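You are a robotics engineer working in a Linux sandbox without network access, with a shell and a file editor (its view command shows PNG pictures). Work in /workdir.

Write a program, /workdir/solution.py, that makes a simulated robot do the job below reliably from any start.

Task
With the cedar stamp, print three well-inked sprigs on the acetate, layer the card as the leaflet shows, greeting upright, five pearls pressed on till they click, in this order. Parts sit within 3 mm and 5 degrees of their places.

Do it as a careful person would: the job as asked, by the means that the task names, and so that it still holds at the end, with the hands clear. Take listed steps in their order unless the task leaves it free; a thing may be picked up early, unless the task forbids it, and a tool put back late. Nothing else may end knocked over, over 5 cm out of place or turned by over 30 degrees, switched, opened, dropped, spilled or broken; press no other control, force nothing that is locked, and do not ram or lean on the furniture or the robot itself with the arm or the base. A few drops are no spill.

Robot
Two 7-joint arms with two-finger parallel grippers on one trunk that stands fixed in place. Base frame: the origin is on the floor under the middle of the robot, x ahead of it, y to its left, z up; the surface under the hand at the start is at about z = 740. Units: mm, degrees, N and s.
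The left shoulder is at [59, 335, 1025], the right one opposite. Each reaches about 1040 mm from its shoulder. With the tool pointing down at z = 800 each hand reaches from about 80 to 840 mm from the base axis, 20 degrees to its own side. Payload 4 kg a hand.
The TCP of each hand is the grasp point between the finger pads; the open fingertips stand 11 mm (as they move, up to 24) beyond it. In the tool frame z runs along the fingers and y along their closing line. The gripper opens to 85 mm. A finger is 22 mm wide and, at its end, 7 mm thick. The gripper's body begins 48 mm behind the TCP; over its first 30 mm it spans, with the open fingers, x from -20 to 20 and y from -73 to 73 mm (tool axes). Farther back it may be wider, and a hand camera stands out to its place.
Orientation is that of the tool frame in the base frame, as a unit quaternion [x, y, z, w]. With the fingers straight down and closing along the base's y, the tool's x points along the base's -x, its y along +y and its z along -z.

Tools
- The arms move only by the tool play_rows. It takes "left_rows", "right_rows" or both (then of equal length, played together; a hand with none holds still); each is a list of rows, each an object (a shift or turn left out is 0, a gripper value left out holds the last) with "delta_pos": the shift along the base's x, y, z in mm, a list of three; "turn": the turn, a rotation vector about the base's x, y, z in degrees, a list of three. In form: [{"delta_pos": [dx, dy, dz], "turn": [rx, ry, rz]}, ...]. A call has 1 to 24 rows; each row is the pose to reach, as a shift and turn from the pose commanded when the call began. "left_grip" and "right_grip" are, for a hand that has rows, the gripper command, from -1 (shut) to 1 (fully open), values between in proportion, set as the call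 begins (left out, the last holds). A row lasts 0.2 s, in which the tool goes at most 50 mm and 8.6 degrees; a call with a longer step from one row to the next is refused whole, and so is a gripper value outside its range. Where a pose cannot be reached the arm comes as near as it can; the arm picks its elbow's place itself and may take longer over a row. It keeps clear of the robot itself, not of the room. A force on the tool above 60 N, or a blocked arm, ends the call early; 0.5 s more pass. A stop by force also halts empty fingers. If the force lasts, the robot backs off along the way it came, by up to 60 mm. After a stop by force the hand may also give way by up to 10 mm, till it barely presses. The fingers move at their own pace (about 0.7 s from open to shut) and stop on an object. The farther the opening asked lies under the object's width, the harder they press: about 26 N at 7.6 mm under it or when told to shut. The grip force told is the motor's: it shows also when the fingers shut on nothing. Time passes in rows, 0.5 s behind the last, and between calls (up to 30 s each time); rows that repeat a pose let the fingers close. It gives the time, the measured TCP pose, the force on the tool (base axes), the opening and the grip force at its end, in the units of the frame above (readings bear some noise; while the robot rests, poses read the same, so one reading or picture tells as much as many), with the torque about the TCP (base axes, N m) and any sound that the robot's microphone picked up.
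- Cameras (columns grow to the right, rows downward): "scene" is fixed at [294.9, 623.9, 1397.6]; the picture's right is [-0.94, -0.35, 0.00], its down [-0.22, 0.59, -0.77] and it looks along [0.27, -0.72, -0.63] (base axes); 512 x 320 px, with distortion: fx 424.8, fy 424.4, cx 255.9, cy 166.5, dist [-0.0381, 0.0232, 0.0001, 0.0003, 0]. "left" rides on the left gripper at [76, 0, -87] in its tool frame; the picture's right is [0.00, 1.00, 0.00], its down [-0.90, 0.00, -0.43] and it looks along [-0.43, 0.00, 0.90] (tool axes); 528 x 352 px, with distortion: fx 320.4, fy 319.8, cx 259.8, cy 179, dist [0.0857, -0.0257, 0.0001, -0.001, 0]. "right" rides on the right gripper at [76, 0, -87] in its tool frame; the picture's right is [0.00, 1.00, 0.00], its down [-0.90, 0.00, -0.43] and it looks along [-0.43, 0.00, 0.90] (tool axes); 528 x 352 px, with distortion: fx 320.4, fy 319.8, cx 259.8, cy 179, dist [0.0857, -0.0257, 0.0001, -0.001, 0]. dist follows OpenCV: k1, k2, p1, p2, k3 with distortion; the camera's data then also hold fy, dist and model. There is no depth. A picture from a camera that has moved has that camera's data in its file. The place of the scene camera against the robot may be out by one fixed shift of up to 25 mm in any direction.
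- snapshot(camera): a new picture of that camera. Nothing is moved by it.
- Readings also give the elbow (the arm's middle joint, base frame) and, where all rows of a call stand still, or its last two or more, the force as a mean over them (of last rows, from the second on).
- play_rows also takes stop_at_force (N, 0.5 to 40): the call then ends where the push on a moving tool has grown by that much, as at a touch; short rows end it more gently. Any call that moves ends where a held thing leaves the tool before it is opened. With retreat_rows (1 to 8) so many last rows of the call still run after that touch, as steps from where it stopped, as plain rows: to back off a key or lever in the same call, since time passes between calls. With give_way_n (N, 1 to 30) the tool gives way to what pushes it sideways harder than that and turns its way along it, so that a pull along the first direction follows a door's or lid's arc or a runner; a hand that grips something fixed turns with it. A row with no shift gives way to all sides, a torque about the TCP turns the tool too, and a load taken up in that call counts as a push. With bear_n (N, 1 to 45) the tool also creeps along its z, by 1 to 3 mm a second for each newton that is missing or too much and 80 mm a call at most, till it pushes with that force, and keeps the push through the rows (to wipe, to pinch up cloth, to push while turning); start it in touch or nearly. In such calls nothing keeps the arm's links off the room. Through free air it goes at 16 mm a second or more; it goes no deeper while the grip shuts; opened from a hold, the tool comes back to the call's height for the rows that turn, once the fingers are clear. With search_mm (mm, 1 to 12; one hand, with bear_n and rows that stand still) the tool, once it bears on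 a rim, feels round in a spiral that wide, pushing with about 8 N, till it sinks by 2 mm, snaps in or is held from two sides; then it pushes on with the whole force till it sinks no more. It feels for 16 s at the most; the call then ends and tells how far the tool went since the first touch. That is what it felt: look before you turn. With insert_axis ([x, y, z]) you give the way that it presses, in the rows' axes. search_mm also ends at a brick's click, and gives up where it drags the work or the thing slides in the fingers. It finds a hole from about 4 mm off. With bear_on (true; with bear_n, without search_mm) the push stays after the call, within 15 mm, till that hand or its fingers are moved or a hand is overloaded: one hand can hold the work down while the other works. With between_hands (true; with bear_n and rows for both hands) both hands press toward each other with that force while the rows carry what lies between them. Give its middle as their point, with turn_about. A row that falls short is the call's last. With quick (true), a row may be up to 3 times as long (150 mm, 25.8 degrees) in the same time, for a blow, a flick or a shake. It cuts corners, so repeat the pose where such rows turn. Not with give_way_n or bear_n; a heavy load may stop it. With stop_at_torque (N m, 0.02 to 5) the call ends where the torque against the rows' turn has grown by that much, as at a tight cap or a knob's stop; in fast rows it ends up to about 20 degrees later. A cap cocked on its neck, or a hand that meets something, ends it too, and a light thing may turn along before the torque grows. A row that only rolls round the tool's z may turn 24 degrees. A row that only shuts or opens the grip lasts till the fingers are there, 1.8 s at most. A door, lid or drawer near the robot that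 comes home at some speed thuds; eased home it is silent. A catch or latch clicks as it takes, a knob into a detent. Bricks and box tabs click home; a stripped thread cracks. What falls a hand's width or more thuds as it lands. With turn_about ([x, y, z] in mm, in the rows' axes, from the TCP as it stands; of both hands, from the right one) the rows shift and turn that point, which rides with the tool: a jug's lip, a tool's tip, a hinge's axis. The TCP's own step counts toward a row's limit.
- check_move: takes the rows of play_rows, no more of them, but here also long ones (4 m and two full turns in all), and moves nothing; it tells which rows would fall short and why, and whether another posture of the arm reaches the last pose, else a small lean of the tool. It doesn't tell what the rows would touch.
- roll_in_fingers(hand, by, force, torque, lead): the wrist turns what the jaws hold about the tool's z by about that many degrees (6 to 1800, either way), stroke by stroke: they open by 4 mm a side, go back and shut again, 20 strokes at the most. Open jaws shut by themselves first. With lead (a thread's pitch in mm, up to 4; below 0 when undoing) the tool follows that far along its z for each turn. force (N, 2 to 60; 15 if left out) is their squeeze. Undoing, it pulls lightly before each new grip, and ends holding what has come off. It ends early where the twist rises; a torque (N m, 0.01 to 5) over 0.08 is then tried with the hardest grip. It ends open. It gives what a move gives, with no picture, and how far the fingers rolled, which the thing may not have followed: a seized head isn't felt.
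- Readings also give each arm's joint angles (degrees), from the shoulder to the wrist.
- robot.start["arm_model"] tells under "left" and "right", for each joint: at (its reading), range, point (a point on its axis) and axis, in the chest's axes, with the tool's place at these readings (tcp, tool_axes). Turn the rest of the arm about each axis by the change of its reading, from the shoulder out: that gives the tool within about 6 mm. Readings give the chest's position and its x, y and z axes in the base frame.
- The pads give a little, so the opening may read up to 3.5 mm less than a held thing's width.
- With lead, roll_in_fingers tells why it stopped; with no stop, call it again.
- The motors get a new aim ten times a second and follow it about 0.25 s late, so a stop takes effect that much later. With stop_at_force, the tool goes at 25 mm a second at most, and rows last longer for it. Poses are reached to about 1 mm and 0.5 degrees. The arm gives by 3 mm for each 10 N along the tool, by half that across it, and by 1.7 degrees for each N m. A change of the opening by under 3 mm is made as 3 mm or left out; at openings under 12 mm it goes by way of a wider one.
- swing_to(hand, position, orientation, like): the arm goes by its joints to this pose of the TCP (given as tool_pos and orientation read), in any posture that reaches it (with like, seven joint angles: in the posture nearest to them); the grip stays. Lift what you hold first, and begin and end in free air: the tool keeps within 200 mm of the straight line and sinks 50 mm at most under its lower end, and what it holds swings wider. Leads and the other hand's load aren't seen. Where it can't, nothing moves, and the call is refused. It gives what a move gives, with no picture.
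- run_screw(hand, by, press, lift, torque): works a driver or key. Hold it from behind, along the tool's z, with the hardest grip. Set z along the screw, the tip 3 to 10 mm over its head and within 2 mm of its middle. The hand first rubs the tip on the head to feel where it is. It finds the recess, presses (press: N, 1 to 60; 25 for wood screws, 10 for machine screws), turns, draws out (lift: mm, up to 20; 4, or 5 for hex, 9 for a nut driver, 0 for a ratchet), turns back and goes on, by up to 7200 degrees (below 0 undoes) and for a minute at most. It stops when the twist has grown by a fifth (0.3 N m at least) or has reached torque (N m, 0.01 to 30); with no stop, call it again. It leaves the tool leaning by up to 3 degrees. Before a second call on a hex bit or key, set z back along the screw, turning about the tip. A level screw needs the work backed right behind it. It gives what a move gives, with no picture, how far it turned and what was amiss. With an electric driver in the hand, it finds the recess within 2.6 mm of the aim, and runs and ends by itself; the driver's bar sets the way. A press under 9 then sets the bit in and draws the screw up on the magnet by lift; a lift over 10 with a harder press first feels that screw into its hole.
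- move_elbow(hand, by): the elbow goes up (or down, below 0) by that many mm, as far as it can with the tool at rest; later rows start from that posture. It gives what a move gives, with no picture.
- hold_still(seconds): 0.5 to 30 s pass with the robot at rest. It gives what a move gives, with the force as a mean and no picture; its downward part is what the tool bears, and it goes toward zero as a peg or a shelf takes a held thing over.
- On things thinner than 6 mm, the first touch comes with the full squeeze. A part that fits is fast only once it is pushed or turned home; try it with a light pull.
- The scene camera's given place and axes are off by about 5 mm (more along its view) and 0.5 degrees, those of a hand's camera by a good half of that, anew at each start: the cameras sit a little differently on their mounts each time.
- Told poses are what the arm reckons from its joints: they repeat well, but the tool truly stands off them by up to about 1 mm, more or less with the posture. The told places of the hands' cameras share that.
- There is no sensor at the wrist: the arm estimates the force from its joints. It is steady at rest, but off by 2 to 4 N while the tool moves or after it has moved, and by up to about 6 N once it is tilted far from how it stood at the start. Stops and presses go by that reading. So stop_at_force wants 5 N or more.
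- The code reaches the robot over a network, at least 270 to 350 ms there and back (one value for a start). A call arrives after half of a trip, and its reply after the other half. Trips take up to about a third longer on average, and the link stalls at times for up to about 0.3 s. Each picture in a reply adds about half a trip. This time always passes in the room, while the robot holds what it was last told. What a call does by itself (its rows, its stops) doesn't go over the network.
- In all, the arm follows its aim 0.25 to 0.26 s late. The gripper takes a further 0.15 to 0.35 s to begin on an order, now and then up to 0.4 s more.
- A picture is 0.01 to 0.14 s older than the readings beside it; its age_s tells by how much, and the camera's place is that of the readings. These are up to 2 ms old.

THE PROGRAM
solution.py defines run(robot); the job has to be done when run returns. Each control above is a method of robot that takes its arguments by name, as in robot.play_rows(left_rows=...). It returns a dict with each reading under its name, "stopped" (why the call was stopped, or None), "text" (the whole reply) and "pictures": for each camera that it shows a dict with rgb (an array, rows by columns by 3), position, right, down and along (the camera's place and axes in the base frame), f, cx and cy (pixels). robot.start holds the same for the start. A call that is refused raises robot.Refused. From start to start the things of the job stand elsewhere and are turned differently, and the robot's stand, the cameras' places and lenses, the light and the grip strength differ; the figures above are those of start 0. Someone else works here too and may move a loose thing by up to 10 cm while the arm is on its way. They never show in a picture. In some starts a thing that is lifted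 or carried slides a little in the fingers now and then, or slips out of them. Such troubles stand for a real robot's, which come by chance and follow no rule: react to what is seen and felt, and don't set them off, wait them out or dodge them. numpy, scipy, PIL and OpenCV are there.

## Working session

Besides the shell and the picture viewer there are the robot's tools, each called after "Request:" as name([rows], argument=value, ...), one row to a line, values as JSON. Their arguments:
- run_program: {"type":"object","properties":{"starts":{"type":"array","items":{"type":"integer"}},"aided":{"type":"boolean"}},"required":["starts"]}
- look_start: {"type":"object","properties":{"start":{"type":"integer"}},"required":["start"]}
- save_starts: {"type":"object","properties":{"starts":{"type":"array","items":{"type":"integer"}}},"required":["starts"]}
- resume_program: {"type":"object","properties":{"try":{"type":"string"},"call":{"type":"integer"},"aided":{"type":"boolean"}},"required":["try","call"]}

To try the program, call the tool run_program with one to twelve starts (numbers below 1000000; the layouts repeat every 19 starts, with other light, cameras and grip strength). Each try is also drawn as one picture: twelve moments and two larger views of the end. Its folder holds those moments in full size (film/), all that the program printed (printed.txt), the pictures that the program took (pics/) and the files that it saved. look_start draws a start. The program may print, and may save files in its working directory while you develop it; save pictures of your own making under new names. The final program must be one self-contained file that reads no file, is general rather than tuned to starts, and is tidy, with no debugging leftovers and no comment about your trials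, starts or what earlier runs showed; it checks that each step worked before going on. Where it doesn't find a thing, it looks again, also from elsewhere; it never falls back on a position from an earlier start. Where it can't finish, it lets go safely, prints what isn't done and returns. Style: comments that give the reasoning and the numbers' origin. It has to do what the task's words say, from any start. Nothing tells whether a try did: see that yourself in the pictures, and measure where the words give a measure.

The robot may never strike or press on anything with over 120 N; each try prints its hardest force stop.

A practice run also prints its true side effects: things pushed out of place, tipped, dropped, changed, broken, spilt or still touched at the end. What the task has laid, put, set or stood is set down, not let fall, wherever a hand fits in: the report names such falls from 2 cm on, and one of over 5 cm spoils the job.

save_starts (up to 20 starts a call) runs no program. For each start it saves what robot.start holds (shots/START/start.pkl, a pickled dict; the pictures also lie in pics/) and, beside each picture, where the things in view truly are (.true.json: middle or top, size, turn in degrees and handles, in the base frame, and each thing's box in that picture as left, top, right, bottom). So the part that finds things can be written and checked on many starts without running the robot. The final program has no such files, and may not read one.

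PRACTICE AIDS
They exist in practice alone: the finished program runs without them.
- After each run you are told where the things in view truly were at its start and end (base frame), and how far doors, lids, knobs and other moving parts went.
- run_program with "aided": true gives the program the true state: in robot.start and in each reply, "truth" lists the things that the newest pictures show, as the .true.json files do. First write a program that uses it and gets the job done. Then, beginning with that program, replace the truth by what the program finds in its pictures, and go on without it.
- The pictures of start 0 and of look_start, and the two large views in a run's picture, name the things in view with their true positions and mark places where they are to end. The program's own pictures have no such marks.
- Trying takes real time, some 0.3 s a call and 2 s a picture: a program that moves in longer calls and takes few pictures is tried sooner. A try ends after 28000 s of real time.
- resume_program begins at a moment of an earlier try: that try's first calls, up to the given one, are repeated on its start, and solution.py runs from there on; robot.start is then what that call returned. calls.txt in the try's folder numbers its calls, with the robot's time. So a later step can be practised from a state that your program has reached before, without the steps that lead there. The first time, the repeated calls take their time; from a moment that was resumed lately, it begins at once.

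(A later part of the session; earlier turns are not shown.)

Request:
run_program(starts=[211,212,213,214,215,216,217,218,219,220,221,222])

```text
start 211: the program ran to its end; ended at 783 s after 435 calls; force stops 0; side effects: none; picture: runs/077_start211/film.png
truly, at the start (base frame, mm): cedar stamp middle [670.0, 315.0, 758.0], turned -90.0 degrees; framed acetate window middle [540.0, 260.0, 750.0], turned -90.0 degrees; red ribbon band middle [660.0, -140.0, 757.0], turned -90.0 degrees; green spacer band middle [738.0, -140.0, 757.0], turned -90.0 degrees; gold card frame middle [540.0, -140.0, 757.0], turned -90.0 degrees; cream greeting band middle [495.0, 60.0, 757.0], turned -90.0 degrees; white holly band middle [717.0, 84.0, 757.0], turned -86.0 degrees; large red pearl middle [740.0, 190.0, 754.0], turned -90.0 degrees; large red pearl middle [675.0, 190.0, 754.0], turned -90.0 degrees; large red pearl middle [740.0, 248.0, 754.0], turned -90.0 degrees; large red pearl middle [675.0, 248.0, 754.0], turned -90.0 degrees; large red pearl middle [740.0, 306.0, 754.0], turned -90.0 degrees; music paper card back middle [620.0, 60.0, 764.0], turned -90.0 degrees; card project board middle [620.0, 60.0, 755.0], turned -90.0 degrees; red napkin middle [564.0, -395.0, 757.0], its own corners [[630.0, -298.0, 745.0], [587.0, -364.0, 740.0], [487.0, -490.0, 741.0], [609.0, -383.0, 778.0]], 28% lying open; green ink pad middle [565.0, 440.0, 748.0], turned -90.0 degrees
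truly, at the end (base frame, mm): cedar stamp middle [671.0, 314.0, 758.0], turned -90.0 degrees; framed acetate window middle [621.0, 59.0, 760.0], turned -90.0 degrees; red ribbon band middle [575.0, 58.0, 753.0], turned -90.0 degrees; green spacer band middle [674.0, 59.0, 753.0], turned -90.0 degrees; gold card frame middle [622.0, 58.0, 767.0], turned -90.0 degrees; cream greeting band middle [566.0, 59.0, 771.0], turned -90.0 degrees; white holly band middle [678.0, 58.0, 775.0], turned -90.0 degrees; large red pearl middle [566.0, 115.0, 782.0], turned 15.0 degrees; large red pearl middle [677.0, 3.0, 782.0], turned -91.0 degrees; large red pearl middle [565.0, 3.0, 782.0], turned -75.0 degrees; large red pearl middle [678.0, 58.0, 781.0], turned -149.0 degrees; large red pearl middle [678.0, 115.0, 782.0], turned 29.0 degrees; music paper card back middle [621.0, 59.0, 764.0], turned -90.0 degrees; card project board middle [620.0, 60.0, 755.0], turned -90.0 degrees; green ink pad middle [562.0, 439.0, 748.0], turned -91.0 degrees; card leaflet middle [914.0, 92.0, 873.0], turned -89.0 degrees
done: the sprigs
done: the green band
done: the red band
done: the acetate window
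done: the gold frame
done: the holly band
done: the greeting band
done: the pearls

start 212: the program ran to its end; ended at 793 s after 419 calls; force stops 0; side effects: none; picture: runs/077_start212/film.png
truly, at the start (base frame, mm): cedar stamp middle [670.0, 315.0, 758.0], turned -90.0 degrees; framed acetate window middle [540.0, 260.0, 750.0], turned -90.0 degrees; red ribbon band middle [660.0, -140.0, 757.0], turned -90.0 degrees; green spacer band middle [738.0, -140.0, 757.0], turned -90.0 degrees; gold card frame middle [540.0, -140.0, 757.0], turned -90.0 degrees; cream greeting band middle [495.0, 60.0, 757.0], turned -90.0 degrees; white holly band middle [742.0, 60.0, 761.0], turned -90.0 degrees; large red pearl middle [740.0, 190.0, 754.0], turned -90.0 degrees; large red pearl middle [675.0, 190.0, 754.0], turned -90.0 degrees; large red pearl middle [740.0, 248.0, 754.0], turned -90.0 degrees; large red pearl middle [675.0, 248.0, 754.0], turned -90.0 degrees; large red pearl middle [740.0, 306.0, 754.0], turned -90.0 degrees; green ink pad middle [565.0, 440.0, 748.0], turned -90.0 degrees; music paper card back middle [620.0, 60.0, 764.0], turned -90.0 degrees; card project board middle [620.0, 60.0, 755.0], turned -90.0 degrees
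truly, at the end (base frame, mm): cedar stamp middle [671.0, 314.0, 758.0], turned -89.0 degrees; framed acetate window middle [621.0, 59.0, 760.0], turned -90.0 degrees; red ribbon band middle [575.0, 58.0, 753.0], turned -90.0 degrees; green spacer band middle [673.0, 59.0, 753.0], turned -90.0 degrees; gold card frame middle [621.0, 59.0, 767.0], turned -90.0 degrees; cream greeting band middle [566.0, 58.0, 771.0], turned -90.0 degrees; white holly band middle [678.0, 58.0, 775.0], turned -90.0 degrees; large red pearl middle [566.0, 115.0, 782.0], turned 0.0 degrees; large red pearl middle [677.0, 3.0, 782.0], turned -60.0 degrees; large red pearl middle [565.0, 3.0, 782.0], turned -75.0 degrees; large red pearl middle [678.0, 58.0, 781.0], turned -150.0 degrees; large red pearl middle [678.0, 115.0, 782.0], turned 61.0 degrees; music paper card back middle [621.0, 59.0, 764.0], turned -90.0 degrees; card project board middle [620.0, 60.0, 755.0], turned -90.0 degrees; green ink pad middle [562.0, 439.0, 748.0], turned -91.0 degrees; card leaflet middle [915.0, 90.0, 873.0], turned -90.0 degrees
done: the sprigs
done: the green band
done: the red band
done: the acetate window
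done: the gold frame
done: the holly band
done: the greeting band
done: the pearls

start 213: the program ran to its end; ended at 812 s after 449 calls; force stops 0; side effects: none; picture: runs/077_start213/film.png
truly, at the start (base frame, mm): cedar stamp middle [670.0, 165.0, 758.0], turned -90.0 degrees; framed acetate window middle [540.0, 110.0, 750.0], turned -90.0 degrees; red ribbon band middle [660.0, -290.0, 757.0], turned -90.0 degrees; green spacer band middle [738.0, -290.0, 757.0], turned -90.0 degrees; gold card frame middle [540.0, -290.0, 757.0], turned -90.0 degrees; cream greeting band middle [495.0, -90.0, 757.0], turned -90.0 degrees; white holly band middle [753.0, -55.0, 761.0], turned 86.0 degrees; large red pearl middle [740.0, 40.0, 754.0], turned -90.0 degrees; large red pearl middle [675.0, 40.0, 754.0], turned -90.0 degrees; large red pearl middle [740.0, 98.0, 754.0], turned -90.0 degrees; large red pearl middle [675.0, 98.0, 754.0], turned -90.0 degrees; large red pearl middle [679.0, 285.0, 748.0], turned -27.0 degrees; music paper card back middle [620.0, -90.0, 764.0], turned -90.0 degrees; green ink pad middle [565.0, 290.0, 748.0], turned -90.0 degrees; card project board middle [620.0, -90.0, 755.0], turned -90.0 degrees; red napkin middle [564.0, -545.0, 757.0], its own corners [[629.0, -448.0, 745.0], [587.0, -514.0, 740.0], [487.0, -640.0, 741.0], [609.0, -533.0, 778.0]], 28% lying open
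truly, at the end (base frame, mm): cedar stamp middle [671.0, 165.0, 758.0], turned -90.0 degrees; framed acetate window middle [622.0, -89.0, 760.0], turned -90.0 degrees; red ribbon band middle [575.0, -90.0, 753.0], turned -90.0 degrees; green spacer band middle [674.0, -90.0, 753.0], turned -90.0 degrees; gold card frame middle [621.0, -89.0, 767.0], turned -90.0 degrees; cream greeting band middle [566.0, -89.0, 771.0], turned -90.0 degrees; white holly band middle [677.0, -89.0, 775.0], turned 90.0 degrees; large red pearl middle [565.0, -34.0, 782.0], turned -105.0 degrees; large red pearl middle [677.0, -146.0, 782.0], turned 0.0 degrees; large red pearl middle [565.0, -146.0, 782.0], turned -30.0 degrees; large red pearl middle [677.0, -89.0, 781.0], turned 1.0 degrees; large red pearl middle [677.0, -34.0, 782.0], turned 64.0 degrees; music paper card back middle [621.0, -90.0, 764.0], turned -90.0 degrees; card project board middle [620.0, -90.0, 755.0], turned -90.0 degrees; card leaflet middle [908.0, -90.0, 873.0], turned -90.0 degrees; green ink pad middle [566.0, 290.0, 748.0], turned -91.0 degrees
done: the sprigs
done: the green band
done: the red band
done: the acetate window
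done: the gold frame
done: the holly band
done: the greeting band
done: the pearls

start 214: the program ran to its end; ended at 950 s after 511 calls; force stops 0; side effects: none; picture: runs/077_start214/film.png
truly, at the start (base frame, mm): cedar stamp middle [670.0, 315.0, 758.0], turned -90.0 degrees; framed acetate window middle [540.0, 260.0, 750.0], turned -90.0 degrees; red ribbon band middle [660.0, -140.0, 757.0], turned -90.0 degrees; green spacer band middle [738.0, -140.0, 757.0], turned -90.0 degrees; gold card frame middle [540.0, -140.0, 757.0], turned -90.0 degrees; cream greeting band middle [495.0, 60.0, 757.0], turned -90.0 degrees; white holly band middle [742.0, 60.0, 761.0], turned -90.0 degrees; large red pearl middle [740.0, 190.0, 754.0], turned -90.0 degrees; large red pearl middle [675.0, 190.0, 754.0], turned -90.0 degrees; large red pearl middle [740.0, 248.0, 754.0], turned -90.0 degrees; large red pearl middle [675.0, 248.0, 754.0], turned -90.0 degrees; large red pearl middle [740.0, 306.0, 754.0], turned -90.0 degrees; green ink pad middle [565.0, 440.0, 748.0], turned -90.0 degrees; music paper card back middle [620.0, 60.0, 764.0], turned -90.0 degrees; card project board middle [620.0, 60.0, 755.0], turned -90.0 degrees; red napkin middle [564.0, -395.0, 757.0], its own corners [[630.0, -298.0, 745.0], [587.0, -364.0, 740.0], [487.0, -490.0, 741.0], [609.0, -383.0, 778.0]], 28% lying open
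truly, at the end (base frame, mm): cedar stamp middle [670.0, 317.0, 758.0], turned -90.0 degrees; framed acetate window middle [621.0, 59.0, 760.0], turned -90.0 degrees; red ribbon band middle [575.0, 59.0, 753.0], turned -90.0 degrees; green spacer band middle [674.0, 60.0, 753.0], turned -90.0 degrees; gold card frame middle [621.0, 59.0, 767.0], turned -90.0 degrees; cream greeting band middle [566.0, 58.0, 771.0], turned -90.0 degrees; white holly band middle [677.0, 59.0, 775.0], turned -90.0 degrees; large red pearl middle [565.0, 115.0, 782.0], turned 16.0 degrees; large red pearl middle [677.0, 3.0, 782.0], turned -45.0 degrees; large red pearl middle [565.0, 3.0, 782.0], turned -75.0 degrees; large red pearl middle [677.0, 59.0, 781.0], turned -149.0 degrees; large red pearl middle [677.0, 115.0, 782.0], turned -55.0 degrees; music paper card back middle [621.0, 59.0, 764.0], turned -90.0 degrees; card project board middle [620.0, 60.0, 755.0], turned -90.0 degrees; green ink pad middle [563.0, 438.0, 748.0], turned -90.0 degrees; card leaflet middle [923.0, 112.0, 873.0], turned -89.0 degrees
done: the sprigs
done: the green band
done: the red band
done: the acetate window
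done: the gold frame
done: the holly band
done: the greeting band
the pearl slipped out of the fingers
done: the pearls

start 215: the program ran to its end; ended at 814 s after 435 calls; force stops 0; side effects: none; picture: runs/077_start215/film.png
truly, at the start (base frame, mm): cedar stamp middle [670.0, 265.0, 758.0], turned -90.0 degrees; framed acetate window middle [540.0, 210.0, 750.0], turned -90.0 degrees; red ribbon band middle [660.0, -190.0, 757.0], turned -90.0 degrees; green spacer band middle [738.0, -190.0, 757.0], turned -90.0 degrees; gold card frame middle [540.0, -190.0, 757.0], turned -90.0 degrees; cream greeting band middle [495.0, 10.0, 757.0], turned -90.0 degrees; white holly band middle [742.0, 10.0, 761.0], turned -90.0 degrees; large red pearl middle [740.0, 140.0, 754.0], turned -90.0 degrees; large red pearl middle [675.0, 140.0, 754.0], turned -90.0 degrees; large red pearl middle [740.0, 198.0, 754.0], turned -90.0 degrees; large red pearl middle [675.0, 198.0, 754.0], turned -90.0 degrees; large red pearl middle [740.0, 256.0, 754.0], turned -90.0 degrees; green ink pad middle [565.0, 390.0, 748.0], turned -90.0 degrees; music paper card back middle [620.0, 10.0, 764.0], turned -90.0 degrees; card project board middle [620.0, 10.0, 755.0], turned -90.0 degrees; red napkin middle [564.0, -445.0, 757.0], its own corners [[629.0, -348.0, 745.0], [587.0, -414.0, 740.0], [487.0, -540.0, 741.0], [609.0, -433.0, 778.0]], 28% lying open
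truly, at the end (base frame, mm): cedar stamp middle [700.0, 270.0, 758.0], turned -90.0 degrees; framed acetate window middle [622.0, 8.0, 760.0], turned -90.0 degrees; red ribbon band middle [574.0, 8.0, 753.0], turned -90.0 degrees; green spacer band middle [673.0, 9.0, 753.0], turned -90.0 degrees; gold card frame middle [621.0, 8.0, 767.0], turned -90.0 degrees; cream greeting band middle [566.0, 8.0, 771.0], turned -90.0 degrees; white holly band middle [678.0, 8.0, 775.0], turned -90.0 degrees; large red pearl middle [565.0, 65.0, 782.0], turned -119.0 degrees; large red pearl middle [677.0, -47.0, 782.0], turned 17.0 degrees; large red pearl middle [565.0, -47.0, 782.0], turned 105.0 degrees; large red pearl middle [678.0, 8.0, 781.0], turned 45.0 degrees; large red pearl middle [677.0, 65.0, 782.0], turned 120.0 degrees; music paper card back middle [621.0, 9.0, 764.0], turned -90.0 degrees; card project board middle [620.0, 10.0, 755.0], turned -90.0 degrees; green ink pad middle [564.0, 389.0, 748.0], turned -91.0 degrees; card leaflet middle [924.0, -6.0, 873.0], turned -91.0 degrees
done: the sprigs
done: the green band
done: the red band
done: the acetate window
done: the gold frame
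done: the holly band
done: the greeting band
done: the pearls

start 216: the program ran to its end; ended at 834 s after 439 calls; force stops 0; side effects: none; picture: runs/077_start216/film.png
truly, at the start (base frame, mm): cedar stamp middle [670.0, 165.0, 758.0], turned -90.0 degrees; framed acetate window middle [540.0, 110.0, 750.0], turned -90.0 degrees; red ribbon band middle [660.0, -290.0, 757.0], turned -90.0 degrees; green spacer band middle [738.0, -290.0, 757.0], turned -90.0 degrees; gold card frame middle [540.0, -290.0, 757.0], turned -90.0 degrees; cream greeting band middle [495.0, -90.0, 757.0], turned -90.0 degrees; white holly band middle [742.0, -90.0, 761.0], turned -90.0 degrees; large red pearl middle [740.0, 40.0, 754.0], turned -90.0 degrees; large red pearl middle [675.0, 40.0, 754.0], turned -90.0 degrees; large red pearl middle [740.0, 98.0, 754.0], turned -90.0 degrees; large red pearl middle [675.0, 98.0, 754.0], turned -90.0 degrees; large red pearl middle [740.0, 156.0, 754.0], turned -90.0 degrees; green ink pad middle [565.0, 290.0, 748.0], turned -90.0 degrees; music paper card back middle [620.0, -90.0, 764.0], turned -90.0 degrees; card project board middle [620.0, -90.0, 755.0], turned -90.0 degrees; red napkin middle [564.0, -545.0, 757.0], its own corners [[629.0, -448.0, 745.0], [587.0, -514.0, 740.0], [487.0, -640.0, 741.0], [609.0, -533.0, 778.0]], 28% lying open
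truly, at the end (base frame, mm): cedar stamp middle [671.0, 165.0, 758.0], turned -90.0 degrees; framed acetate window middle [621.0, -90.0, 760.0], turned -90.0 degrees; red ribbon band middle [574.0, -90.0, 753.0], turned -90.0 degrees; green spacer band middle [674.0, -90.0, 753.0], turned -90.0 degrees; gold card frame middle [620.0, -90.0, 767.0], turned -90.0 degrees; cream greeting band middle [565.0, -90.0, 771.0], turned -90.0 degrees; white holly band middle [677.0, -90.0, 775.0], turned -90.0 degrees; large red pearl middle [565.0, -34.0, 782.0], turned -105.0 degrees; large red pearl middle [677.0, -146.0, 782.0], turned 0.0 degrees; large red pearl middle [565.0, -146.0, 782.0], turned -45.0 degrees; large red pearl middle [677.0, -90.0, 781.0], turned 0.0 degrees; large red pearl middle [677.0, -34.0, 782.0], turned -104.0 degrees; music paper card back middle [621.0, -90.0, 764.0], turned -90.0 degrees; card project board middle [620.0, -90.0, 755.0], turned -90.0 degrees; green ink pad middle [561.0, 291.0, 748.0], turned -90.0 degrees; card leaflet middle [921.0, -16.0, 873.0], turned -91.0 degrees
done: the sprigs
done: the green band
done: the red band
done: the acetate window
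done: the gold frame
done: the holly band
done: the greeting band
done: the pearls

start 217: the program ran to its end; ended at 795 s after 426 calls; force stops 0; side effects: none; picture: runs/077_start217/film.png
truly, at the start (base frame, mm): cedar stamp middle [670.0, 265.0, 758.0], turned -90.0 degrees; framed acetate window middle [540.0, 210.0, 750.0], turned -90.0 degrees; red ribbon band middle [660.0, -190.0, 757.0], turned -90.0 degrees; green spacer band middle [738.0, -190.0, 757.0], turned -90.0 degrees; gold card frame middle [540.0, -190.0, 757.0], turned -90.0 degrees; cream greeting band middle [495.0, 10.0, 757.0], turned -90.0 degrees; white holly band middle [742.0, 10.0, 761.0], turned -90.0 degrees; large red pearl middle [740.0, 140.0, 754.0], turned -90.0 degrees; large red pearl middle [675.0, 140.0, 754.0], turned -90.0 degrees; large red pearl middle [740.0, 198.0, 754.0], turned -90.0 degrees; large red pearl middle [675.0, 198.0, 754.0], turned -90.0 degrees; large red pearl middle [693.0, 395.0, 748.0], turned 14.0 degrees; music paper card back middle [620.0, 10.0, 764.0], turned -90.0 degrees; card project board middle [620.0, 10.0, 755.0], turned -90.0 degrees; green ink pad middle [565.0, 390.0, 748.0], turned -90.0 degrees
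truly, at the end (base frame, mm): cedar stamp middle [671.0, 265.0, 758.0], turned -90.0 degrees; framed acetate window middle [622.0, 9.0, 760.0], turned -90.0 degrees; red ribbon band middle [575.0, 9.0, 753.0], turned -90.0 degrees; green spacer band middle [675.0, 9.0, 753.0], turned -90.0 degrees; gold card frame middle [621.0, 9.0, 767.0], turned -90.0 degrees; cream greeting band middle [566.0, 9.0, 771.0], turned -90.0 degrees; white holly band middle [678.0, 9.0, 775.0], turned -90.0 degrees; large red pearl middle [566.0, 65.0, 782.0], turned -120.0 degrees; large red pearl middle [677.0, -47.0, 782.0], turned 30.0 degrees; large red pearl middle [565.0, -47.0, 782.0], turned 105.0 degrees; large red pearl middle [678.0, 9.0, 781.0], turned -1.0 degrees; large red pearl middle [678.0, 65.0, 782.0], turned 118.0 degrees; music paper card back middle [621.0, 9.0, 764.0], turned -90.0 degrees; card project board middle [621.0, 10.0, 755.0], turned -90.0 degrees; green ink pad middle [555.0, 388.0, 748.0], turned -92.0 degrees; card leaflet middle [912.0, -37.0, 873.0], turned -90.0 degrees
done: the sprigs
done: the green band
done: the red band
done: the acetate window
done: the gold frame
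done: the holly band
done: the greeting band
done: the pearls

start 218: the program ran to its end; ended at 784 s after 440 calls; force stops 0; side effects: none; picture: runs/077_start218/film.png
truly, at the start (base frame, mm): cedar stamp middle [670.0, 165.0, 758.0], turned -90.0 degrees; framed acetate window middle [540.0, 110.0, 750.0], turned -90.0 degrees; red ribbon band middle [660.0, -290.0, 757.0], turned -90.0 degrees; green spacer band middle [738.0, -290.0, 757.0], turned -90.0 degrees; gold card frame middle [540.0, -290.0, 757.0], turned -90.0 degrees; cream greeting band middle [495.0, -90.0, 757.0], turned -90.0 degrees; white holly band middle [742.0, -90.0, 761.0], turned -90.0 degrees; large red pearl middle [740.0, 40.0, 754.0], turned -90.0 degrees; large red pearl middle [675.0, 40.0, 754.0], turned -90.0 degrees; large red pearl middle [665.0, 290.0, 748.0], turned 66.0 degrees; large red pearl middle [675.0, 98.0, 754.0], turned -90.0 degrees; large red pearl middle [740.0, 156.0, 754.0], turned -90.0 degrees; music paper card back middle [620.0, -90.0, 764.0], turned -90.0 degrees; card project board middle [620.0, -90.0, 755.0], turned -90.0 degrees; green ink pad middle [565.0, 290.0, 748.0], turned -90.0 degrees; red napkin middle [564.0, -545.0, 757.0], its own corners [[629.0, -448.0, 745.0], [587.0, -514.0, 740.0], [487.0, -640.0, 741.0], [609.0, -533.0, 778.0]], 28% lying open
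truly, at the end (base frame, mm): cedar stamp middle [670.0, 165.0, 758.0], turned -90.0 degrees; framed acetate window middle [621.0, -91.0, 760.0], turned -90.0 degrees; red ribbon band middle [575.0, -90.0, 753.0], turned -90.0 degrees; green spacer band middle [674.0, -91.0, 753.0], turned -90.0 degrees; gold card frame middle [621.0, -90.0, 767.0], turned -90.0 degrees; cream greeting band middle [566.0, -90.0, 771.0], turned -90.0 degrees; white holly band middle [678.0, -90.0, 775.0], turned -90.0 degrees; large red pearl middle [565.0, -34.0, 782.0], turned -109.0 degrees; large red pearl middle [677.0, -146.0, 782.0], turned 28.0 degrees; large red pearl middle [677.0, -34.0, 782.0], turned 5.0 degrees; large red pearl middle [678.0, -90.0, 781.0], turned 0.0 degrees; large red pearl middle [565.0, -146.0, 782.0], turned -44.0 degrees; music paper card back middle [621.0, -90.0, 764.0], turned -90.0 degrees; card project board middle [620.0, -90.0, 755.0], turned -90.0 degrees; card leaflet middle [916.0, -109.0, 873.0], turned -90.0 degrees; green ink pad middle [567.0, 291.0, 748.0], turned -91.0 degrees
done: the sprigs
done: the green band
done: the red band
done: the acetate window
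done: the gold frame
done: the holly band
done: the greeting band
done: the pearls

start 219: the program ran to its end; ended at 828 s after 442 calls; force stops 0; side effects: none; picture: runs/077_start219/film.png
truly, at the start (base frame, mm): cedar stamp middle [670.0, 215.0, 758.0], turned -90.0 degrees; framed acetate window middle [540.0, 160.0, 750.0], turned -90.0 degrees; red ribbon band middle [660.0, -240.0, 757.0], turned -90.0 degrees; green spacer band middle [738.0, -240.0, 757.0], turned -90.0 degrees; gold card frame middle [540.0, -240.0, 757.0], turned -90.0 degrees; cream greeting band middle [495.0, -40.0, 757.0], turned -90.0 degrees; white holly band middle [742.0, -40.0, 761.0], turned -90.0 degrees; large red pearl middle [740.0, 90.0, 754.0], turned -90.0 degrees; large red pearl middle [675.0, 90.0, 754.0], turned -90.0 degrees; large red pearl middle [740.0, 148.0, 754.0], turned -90.0 degrees; large red pearl middle [675.0, 148.0, 754.0], turned -90.0 degrees; large red pearl middle [740.0, 206.0, 754.0], turned -90.0 degrees; music paper card back middle [620.0, -40.0, 764.0], turned -90.0 degrees; card project board middle [620.0, -40.0, 755.0], turned -90.0 degrees; green ink pad middle [565.0, 340.0, 748.0], turned -90.0 degrees; card leaflet middle [925.0, -135.0, 873.0], turned -88.0 degrees
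truly, at the end (base frame, mm): cedar stamp middle [670.0, 215.0, 758.0], turned -90.0 degrees; framed acetate window middle [621.0, -41.0, 760.0], turned -90.0 degrees; red ribbon band middle [574.0, -41.0, 753.0], turned -90.0 degrees; green spacer band middle [674.0, -41.0, 753.0], turned -89.0 degrees; gold card frame middle [620.0, -40.0, 767.0], turned -90.0 degrees; cream greeting band middle [565.0, -41.0, 771.0], turned -90.0 degrees; white holly band middle [676.0, -41.0, 775.0], turned -90.0 degrees; large red pearl middle [564.0, 15.0, 782.0], turned -108.0 degrees; large red pearl middle [677.0, -96.0, 782.0], turned 1.0 degrees; large red pearl middle [565.0, -97.0, 782.0], turned -29.0 degrees; large red pearl middle [676.0, -41.0, 781.0], turned -18.0 degrees; large red pearl middle [676.0, 16.0, 782.0], turned -74.0 degrees; music paper card back middle [620.0, -41.0, 764.0], turned -90.0 degrees; card project board middle [620.0, -40.0, 755.0], turned -90.0 degrees; green ink pad middle [562.0, 340.0, 748.0], turned -90.0 degrees; card leaflet middle [925.0, -135.0, 873.0], turned -88.0 degrees
done: the sprigs
done: the green band
done: the red band
done: the acetate window
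done: the gold frame
done: the holly band
done: the greeting band
done: the pearls

start 220: the program ran to its end; ended at 780 s after 438 calls; force stops 0; side effects: none; picture: runs/077_start220/film.png
truly, at the start (base frame, mm): cedar stamp middle [670.0, 265.0, 758.0], turned -90.0 degrees; framed acetate window middle [540.0, 210.0, 750.0], turned -90.0 degrees; red ribbon band middle [660.0, -190.0, 757.0], turned -90.0 degrees; green spacer band middle [738.0, -190.0, 757.0], turned -90.0 degrees; gold card frame middle [540.0, -190.0, 757.0], turned -90.0 degrees; cream greeting band middle [495.0, 10.0, 757.0], turned -90.0 degrees; white holly band middle [742.0, 10.0, 761.0], turned -90.0 degrees; large red pearl middle [740.0, 140.0, 754.0], turned -90.0 degrees; large red pearl middle [675.0, 140.0, 754.0], turned -90.0 degrees; large red pearl middle [740.0, 198.0, 754.0], turned -90.0 degrees; large red pearl middle [675.0, 198.0, 754.0], turned -90.0 degrees; large red pearl middle [740.0, 256.0, 754.0], turned -90.0 degrees; green ink pad middle [565.0, 390.0, 748.0], turned -90.0 degrees; music paper card back middle [620.0, 10.0, 764.0], turned -90.0 degrees; card project board middle [620.0, 10.0, 755.0], turned -90.0 degrees; red napkin middle [564.0, -445.0, 757.0], its own corners [[629.0, -348.0, 745.0], [587.0, -414.0, 740.0], [487.0, -540.0, 741.0], [609.0, -433.0, 778.0]], 28% lying open
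truly, at the end (base frame, mm): cedar stamp middle [671.0, 264.0, 758.0], turned -90.0 degrees; framed acetate window middle [622.0, 9.0, 760.0], turned -90.0 degrees; red ribbon band middle [574.0, 9.0, 753.0], turned -90.0 degrees; green spacer band middle [674.0, 8.0, 753.0], turned -90.0 degrees; gold card frame middle [621.0, 8.0, 767.0], turned -90.0 degrees; cream greeting band middle [566.0, 8.0, 771.0], turned -90.0 degrees; white holly band middle [678.0, 9.0, 775.0], turned -90.0 degrees; large red pearl middle [565.0, 65.0, 782.0], turned -114.0 degrees; large red pearl middle [677.0, -47.0, 782.0], turned 72.0 degrees; large red pearl middle [565.0, -47.0, 782.0], turned -74.0 degrees; large red pearl middle [678.0, 9.0, 781.0], turned -1.0 degrees; large red pearl middle [677.0, 65.0, 782.0], turned -119.0 degrees; music paper card back middle [621.0, 9.0, 764.0], turned -90.0 degrees; card project board middle [620.0, 10.0, 755.0], turned -90.0 degrees; green ink pad middle [562.0, 389.0, 748.0], turned -91.0 degrees; card leaflet middle [914.0, 71.0, 873.0], turned -89.0 degrees
done: the sprigs
done: the green band
done: the red band
done: the acetate window
done: the gold frame
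done: the holly band
done: the greeting band
done: the pearls

start 221: the program ran to its end; ended at 826 s after 459 calls; force stops 0; side effects: none; picture: runs/077_start221/film.png
truly, at the start (base frame, mm): cedar stamp middle [670.0, 265.0, 758.0], turned -90.0 degrees; framed acetate window middle [540.0, 210.0, 750.0], turned -90.0 degrees; red ribbon band middle [660.0, -190.0, 757.0], turned -90.0 degrees; green spacer band middle [738.0, -190.0, 757.0], turned -90.0 degrees; gold card frame middle [540.0, -190.0, 757.0], turned -90.0 degrees; cream greeting band middle [495.0, 10.0, 757.0], turned -90.0 degrees; white holly band middle [690.0, -90.0, 752.0], turned -1.0 degrees; large red pearl middle [740.0, 140.0, 754.0], turned -90.0 degrees; large red pearl middle [675.0, 140.0, 754.0], turned -90.0 degrees; large red pearl middle [740.0, 198.0, 754.0], turned -90.0 degrees; large red pearl middle [806.0, 350.0, 748.0], turned 162.0 degrees; large red pearl middle [740.0, 256.0, 754.0], turned -90.0 degrees; music paper card back middle [620.0, 10.0, 764.0], turned -90.0 degrees; card project board middle [620.0, 10.0, 755.0], turned -90.0 degrees; green ink pad middle [565.0, 390.0, 748.0], turned -90.0 degrees; red napkin middle [564.0, -445.0, 757.0], its own corners [[629.0, -348.0, 745.0], [587.0, -414.0, 740.0], [487.0, -540.0, 741.0], [609.0, -433.0, 778.0]], 28% lying open
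truly, at the end (base frame, mm): cedar stamp middle [671.0, 264.0, 758.0], turned -90.0 degrees; framed acetate window middle [621.0, 9.0, 760.0], turned -90.0 degrees; red ribbon band middle [575.0, 9.0, 753.0], turned -90.0 degrees; green spacer band middle [673.0, 8.0, 753.0], turned -91.0 degrees; gold card frame middle [620.0, 9.0, 767.0], turned -90.0 degrees; cream greeting band middle [565.0, 10.0, 771.0], turned -91.0 degrees; white holly band middle [676.0, 8.0, 775.0], turned -90.0 degrees; large red pearl middle [564.0, -46.0, 782.0], turned -30.0 degrees; large red pearl middle [676.0, -47.0, 782.0], turned 60.0 degrees; large red pearl middle [677.0, 65.0, 782.0], turned -75.0 degrees; large red pearl middle [565.0, 66.0, 782.0], turned 116.0 degrees; large red pearl middle [676.0, 8.0, 781.0], turned -1.0 degrees; music paper card back middle [621.0, 9.0, 764.0], turned -90.0 degrees; card project board middle [620.0, 10.0, 755.0], turned -90.0 degrees; green ink pad middle [564.0, 392.0, 748.0], turned -91.0 degrees; card leaflet middle [921.0, -49.0, 873.0], turned -93.0 degrees
done: the sprigs
done: the green band
done: the red band
done: the acetate window
done: the gold frame
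done: the holly band
done: the greeting band
done: the pearls

start 222: the program ran to its end; ended at 816 s after 437 calls; force stops 0; side effects: none; picture: runs/077_start222/film.png
truly, at the start (base frame, mm): cedar stamp middle [670.0, 215.0, 758.0], turned -90.0 degrees; framed acetate window middle [540.0, 160.0, 750.0], turned -90.0 degrees; red ribbon band middle [660.0, -240.0, 757.0], turned -90.0 degrees; green spacer band middle [738.0, -240.0, 757.0], turned -90.0 degrees; gold card frame middle [540.0, -240.0, 757.0], turned -90.0 degrees; cream greeting band middle [495.0, -40.0, 757.0], turned -90.0 degrees; white holly band middle [742.0, -40.0, 761.0], turned -90.0 degrees; large red pearl middle [740.0, 90.0, 754.0], turned -90.0 degrees; large red pearl middle [675.0, 90.0, 754.0], turned -90.0 degrees; large red pearl middle [740.0, 148.0, 754.0], turned -90.0 degrees; large red pearl middle [675.0, 148.0, 754.0], turned -90.0 degrees; large red pearl middle [703.0, 302.0, 748.0], turned 35.0 degrees; music paper card back middle [620.0, -40.0, 764.0], turned -90.0 degrees; card project board middle [620.0, -40.0, 755.0], turned -90.0 degrees; green ink pad middle [565.0, 340.0, 748.0], turned -90.0 degrees; card leaflet middle [918.0, -32.0, 873.0], turned -92.0 degrees
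truly, at the end (base frame, mm): cedar stamp middle [670.0, 215.0, 758.0], turned -90.0 degrees; framed acetate window middle [622.0, -42.0, 760.0], turned -90.0 degrees; red ribbon band middle [575.0, -42.0, 753.0], turned -90.0 degrees; green spacer band middle [674.0, -42.0, 753.0], turned -90.0 degrees; gold card frame middle [621.0, -42.0, 767.0], turned -90.0 degrees; cream greeting band middle [566.0, -42.0, 771.0], turned -90.0 degrees; white holly band middle [678.0, -42.0, 775.0], turned -90.0 degrees; large red pearl middle [565.0, 15.0, 782.0], turned -120.0 degrees; large red pearl middle [677.0, -97.0, 782.0], turned 0.0 degrees; large red pearl middle [565.0, -97.0, 782.0], turned -30.0 degrees; large red pearl middle [678.0, -42.0, 781.0], turned 61.0 degrees; large red pearl middle [677.0, 15.0, 782.0], turned -146.0 degrees; music paper card back middle [621.0, -41.0, 764.0], turned -90.0 degrees; card project board middle [620.0, -40.0, 755.0], turned -90.0 degrees; green ink pad middle [562.0, 341.0, 748.0], turned -90.0 degrees; card leaflet middle [918.0, -32.0, 873.0], turned -92.0 degrees
done: the sprigs
done: the green band
done: the red band
done: the acetate window
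done: the gold frame
done: the holly band
done: the greeting band
done: the pearls
```

```bash
cd /workdir/dev; cat t69.py; python t69.py 077 2>&1 | tail -15; ls ../runs/077_start211 ../runs/077_start211/film; cat ../runs/077_start21[45]/printed.txt
```

```text
"""Print montage for clean runs: the last picture from right over the window before the layers."""
from t0 import *
import json,re,sys
def pic(f):
    d=json.load(open(f)); d['rgb']=cv2.imread(f[:-4]+'png')[...,::-1].copy()
    cam=S.Camera.__new__(S.Camera); cam.on_hand=np.eye(4); cam.error=np.zeros(6); cam.offset=np.zeros(3)
    p=S.Picture.__new__(S.Picture); p.camera=cam; p.told=S.Camera.told_pose(d); p.focal=np.array([d['f'],d['fy']]); p.centre=np.array([d['cx'],d['cy']]); p.lens=d['dist']; p.raw=d['rgb']
    return p
ims=[]
for d in sorted(glob.glob('/workdir/runs/'+sys.argv[1]+'_*')):
    fs=sorted(f for f in glob.glob(d+'/pics/*.json') if 'scene' not in f and int(f.split('/')[-1][:3])>60)
    best=None
    for f in fs:
        j=json.load(open(f)); P=np.array(j['position']); A=np.array(j['along'])
        if 910<P[2]<924 and A[2]<-0.89:
            h=np.array([A[0],A[1],0]); h/=np.linalg.norm(h); tcp=P+76*h
            if 430<tcp[0]<650 and tcp[1]>20: best=f,tcp; break
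    if not best: print(d,'none'); continue
    f,tcp=best; p=pic(f); g=S.grid(52,52,0.33)[::-1,::-1]
    im=p.at(p.raw,p.project(g+[tcp[0],tcp[1],747])).copy(); print(d[14:],f[-14:],tcp)
    cv2.putText(im,d.split('start')[-1],(4,16),0,0.6,(255,0,0),2); ims.append(im)
save(ims,cols=4)
077_start211 /196_left.json [539.7 258.4 915.2]
077_start212 /199_left.json [539.63 259.69 916.1 ]
077_start213 /204_left.json [541.97 111.2  915.9 ]
077_start214 /256_left.json [540.51 259.3  916.4 ]
077_start215 /202_left.json [539.65 208.2  916.1 ]
077_start216 /203_left.json [540.46 109.7  915.5 ]
077_start217 /201_left.json [539.67 209.6  915.5 ]
077_start218 /202_left.json [539.24 110.3  915.1 ]
077_start219 /206_left.json [539.85 158.29 915.  ]
077_start220 /202_left.json [540.58 208.8  915.7 ]
077_start221 /218_left.json [540.67 209.2  916.5 ]
077_start222 /208_left.json [542.65 158.8  916.7 ]
../runs/077_start211:
calls.txt
film
film.png
pics
printed.txt
solution.py

../runs/077_start211/film:
00_0s.png
01_30s.png
02_72s.png
03_101s.png
04_148s.png
05_185s.png
06_259s.png
07_326s.png
08_446s.png
09_553s.png
10_727s.png
11_783s.png
done: the sprigs
done: the green band
done: the red band
done: the acetate window
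done: the gold frame
done: the holly band
done: the greeting band
the pearl slipped out of the fingers
done: the pearls
done: the sprigs
done: the green band
done: the red band
done: the acetate window
done: the gold frame
done: the holly band
done: the greeting band
done: the pearls
```

View /workdir/runs/077_start214/film.png

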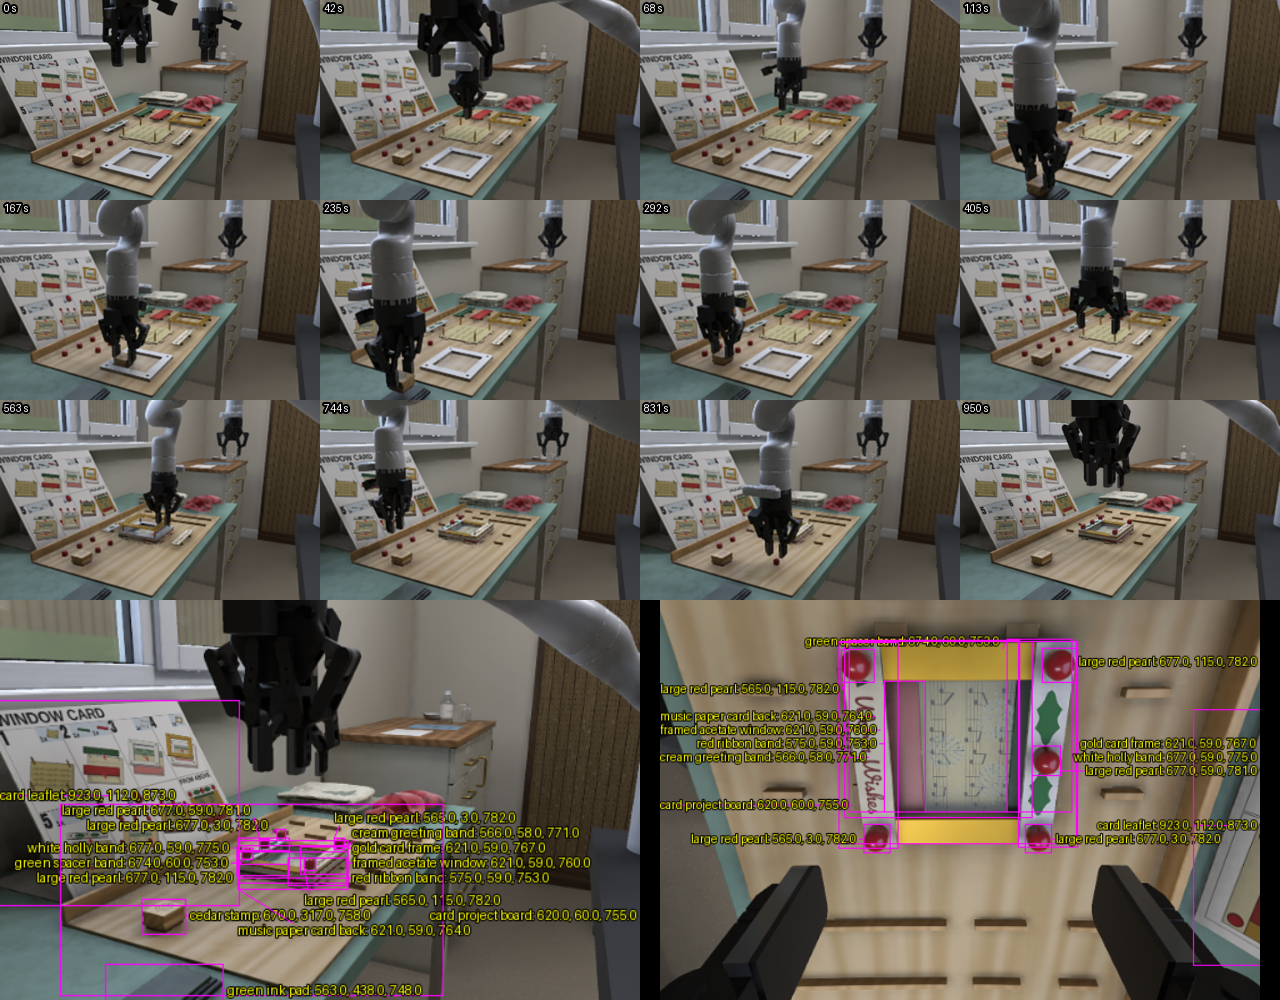

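View /workdir/pics/o.png

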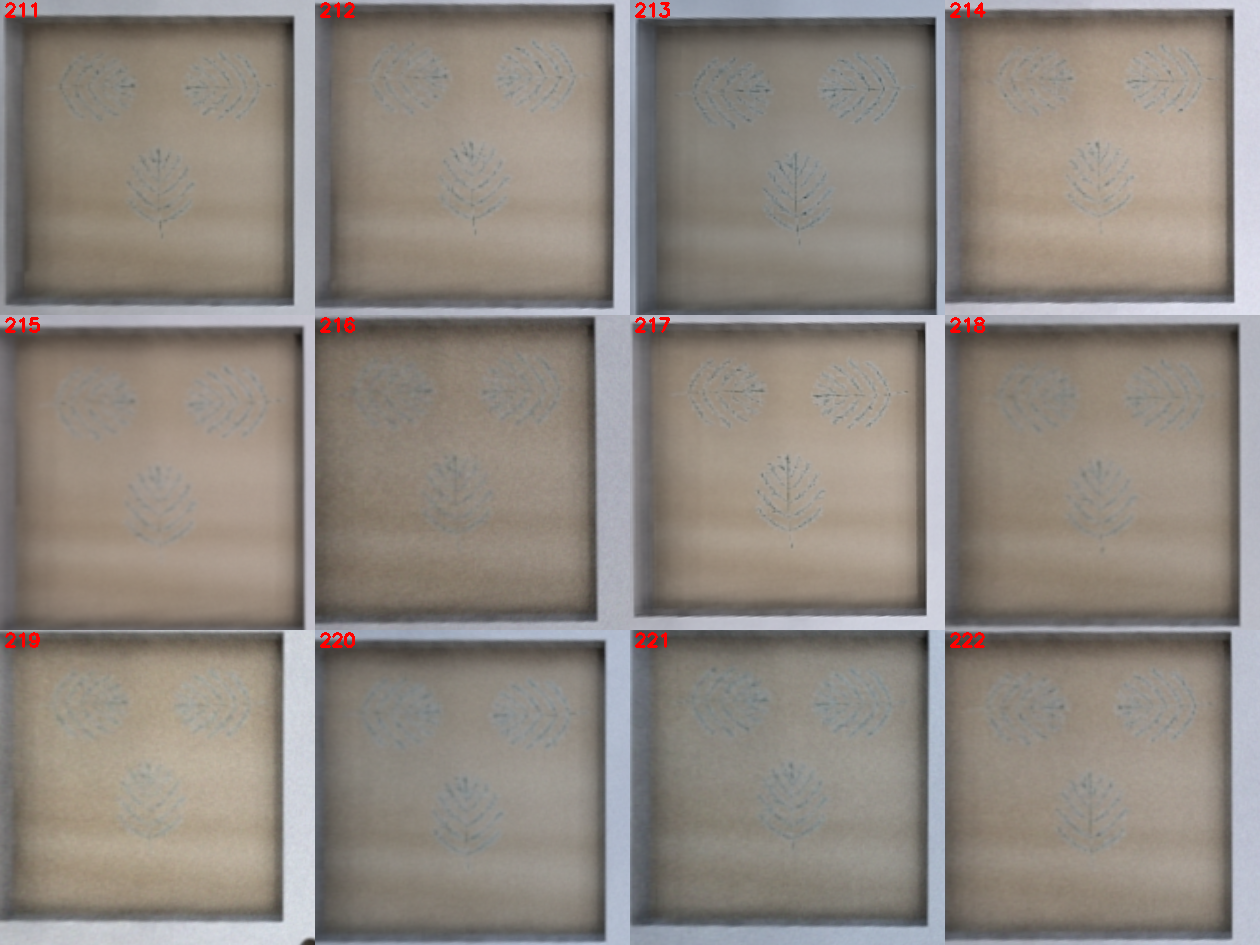

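```bash
cd /workdir/dev; python - <<'E'
import glob, json, cv2, numpy as np
ims=[]
for d in sorted(glob.glob('/workdir/runs/077_*')):
    f=sorted(glob.glob(d+'/pics/*right.png'))[-1]
    im=cv2.imread(f)[20:290,150:450]
    im=cv2.rotate(im,cv2.ROTATE_90_COUNTERCLOCKWISE); im=cv2.resize(im,None,fx=1.15,fy=1.15)
    cv2.putText(im,d[-3:],(4,18),0,0.6,(0,0,255),2); ims.append(im)
cv2.imwrite('/workdir/pics/final_cards.png',np.vstack([np.hstack(ims[i:i+4]) for i in (0,4,8)]))
E
head -c 600 ../runs/077_start215/calls.txt; echo; sed -n 40,62p ../runs/077_start215/calls.txt | cut -c1-200; cat x_side.py
```

```text
1 13.4 s swing_to
2 17.1 s swing_to
3 19.4 s play_rows
4 19.7 s snapshot
5 23.3 s play_rows
6 23.7 s snapshot
7 27.4 s play_rows
8 29.5 s play_rows
9 29.8 s snapshot
10 33.5 s play_rows
11 33.9 s snapshot
12 38.0 s play_rows
13 38.4 s snapshot
14 42.0 s play_rows
15 42.4 s snapshot
16 45.9 s play_rows
17 46.3 s snapshot
18 49.2 s play_rows
19 49.6 s snapshot
20 52.5 s play_rows
21 53.7 s play_rows
22 59.0 s play_rows
23 60.9 s play_rows
24 62.3 s play_rows
25 66.5 s play_rows
26 71.7 s play_rows
27 73.2 s play_rows
28 73.5 s snapshot
29 77.2 s play_rows
30 77.6 s snapshot
31 81.3 s play_rows
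3
40 106.3 s play_rows
41 106.7 s snapshot
42 110.8 s play_rows
43 111.1 s snapshot
44 112.6 s play_rows
45 113.0 s snapshot
46 116.5 s play_rows
47 116.8 s snapshot
48 118.1 s play_rows
49 121.5 s play_rows
50 123.5 s play_rows
51 125.0 s play_rows
52 125.3 s snapshot
53 126.6 s play_rows
54 128.7 s play_rows
55 129.1 s snapshot
56 131.0 s play_rows
57 132.1 s play_rows
58 132.4 s snapshot
59 133.9 s play_rows
60 136.5 s play_rows
61 139.0 s play_rows
62 140.2 s play_rows

_wrap(Job, 'tip_over', lambda s, r, th, side: f'TIPPED {side.shape.name} {_tr(th.shape, side.frame)}')
_wrap(Job, 'turn_over', lambda s, r, th: 'TURNED2') if False else None
def _rest(place, rot, pts):
    return levelled(place) @ pose(z=-carry(rot, pts)[:, 2].min()) @ rot
def _run(robot):
    J = Job(robot); J.get_bearings(); stamp = J.thing(STAMP)
    spots = [(50, 335), (60, 290), (-45, 292), (30, 360), (-80, 200), (100, 340)]
    for k, (x, y) in enumerate([spots[i] for i in _rng.permutation(6)[:4]]):
        at = carry(J.board, (x, y, 0)); z = float(J.floor(at)) + (x == -80); yaw = _rng.uniform(0, 360)
        rots = [pose(pitch=72), pose(pitch=-72)] if _rng.random() < .5 else [pose(roll=72), pose(roll=-72)]
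        pts = corners(20, 18, 0, -18)
        for _ in range(30):
            yaw = _rng.uniform(0, 360)
            if J.plan(stamp, [[_rest(pose(*at[:2], z, yaw + d), r, pts)] for r in rots for d in (-10, 0, 10)]).cost < 12: break
        try:
            plan = J.pick(stamp, lambda: [[[_rest(pose(*at[:2], z, yaw + d), r, pts)] for r in rots for d in (-20, 0, 20)]])
        except Trouble as t:
            _L('STAGE FAILED', t); continue
        J.put_down(plan.arm, plan.goals[0]); stamp.frame = pose(*at[:2], 770); stamp.known, stamp.fallen = False, True
        _L('STAGED', k, x, y, yaw)
        if k == 1:
            side = Thing(STAMP_SIDE, stamp.frame, fallen=True); at = stamp.home[:3, 3]
            plan = J.pick(side, lambda: [[[_rest(pose(*at[:2], J.over_board(0), d), pose(pitch=48), [(22.4, 0, -36.5)])] for d in range(0, 360, 30)]])
            J.put_down(plan.arm, plan.goals[0]); stamp.frame = pose(*at[:2], 770); _L('STAGED BACK')
        try:
            J.stamp_at([]); _L('RECOVERED', _tr(STAMP, stamp.frame))
        except Trouble as t:
            _L('NOT RECOVERED', t); J.give_up(); return
```

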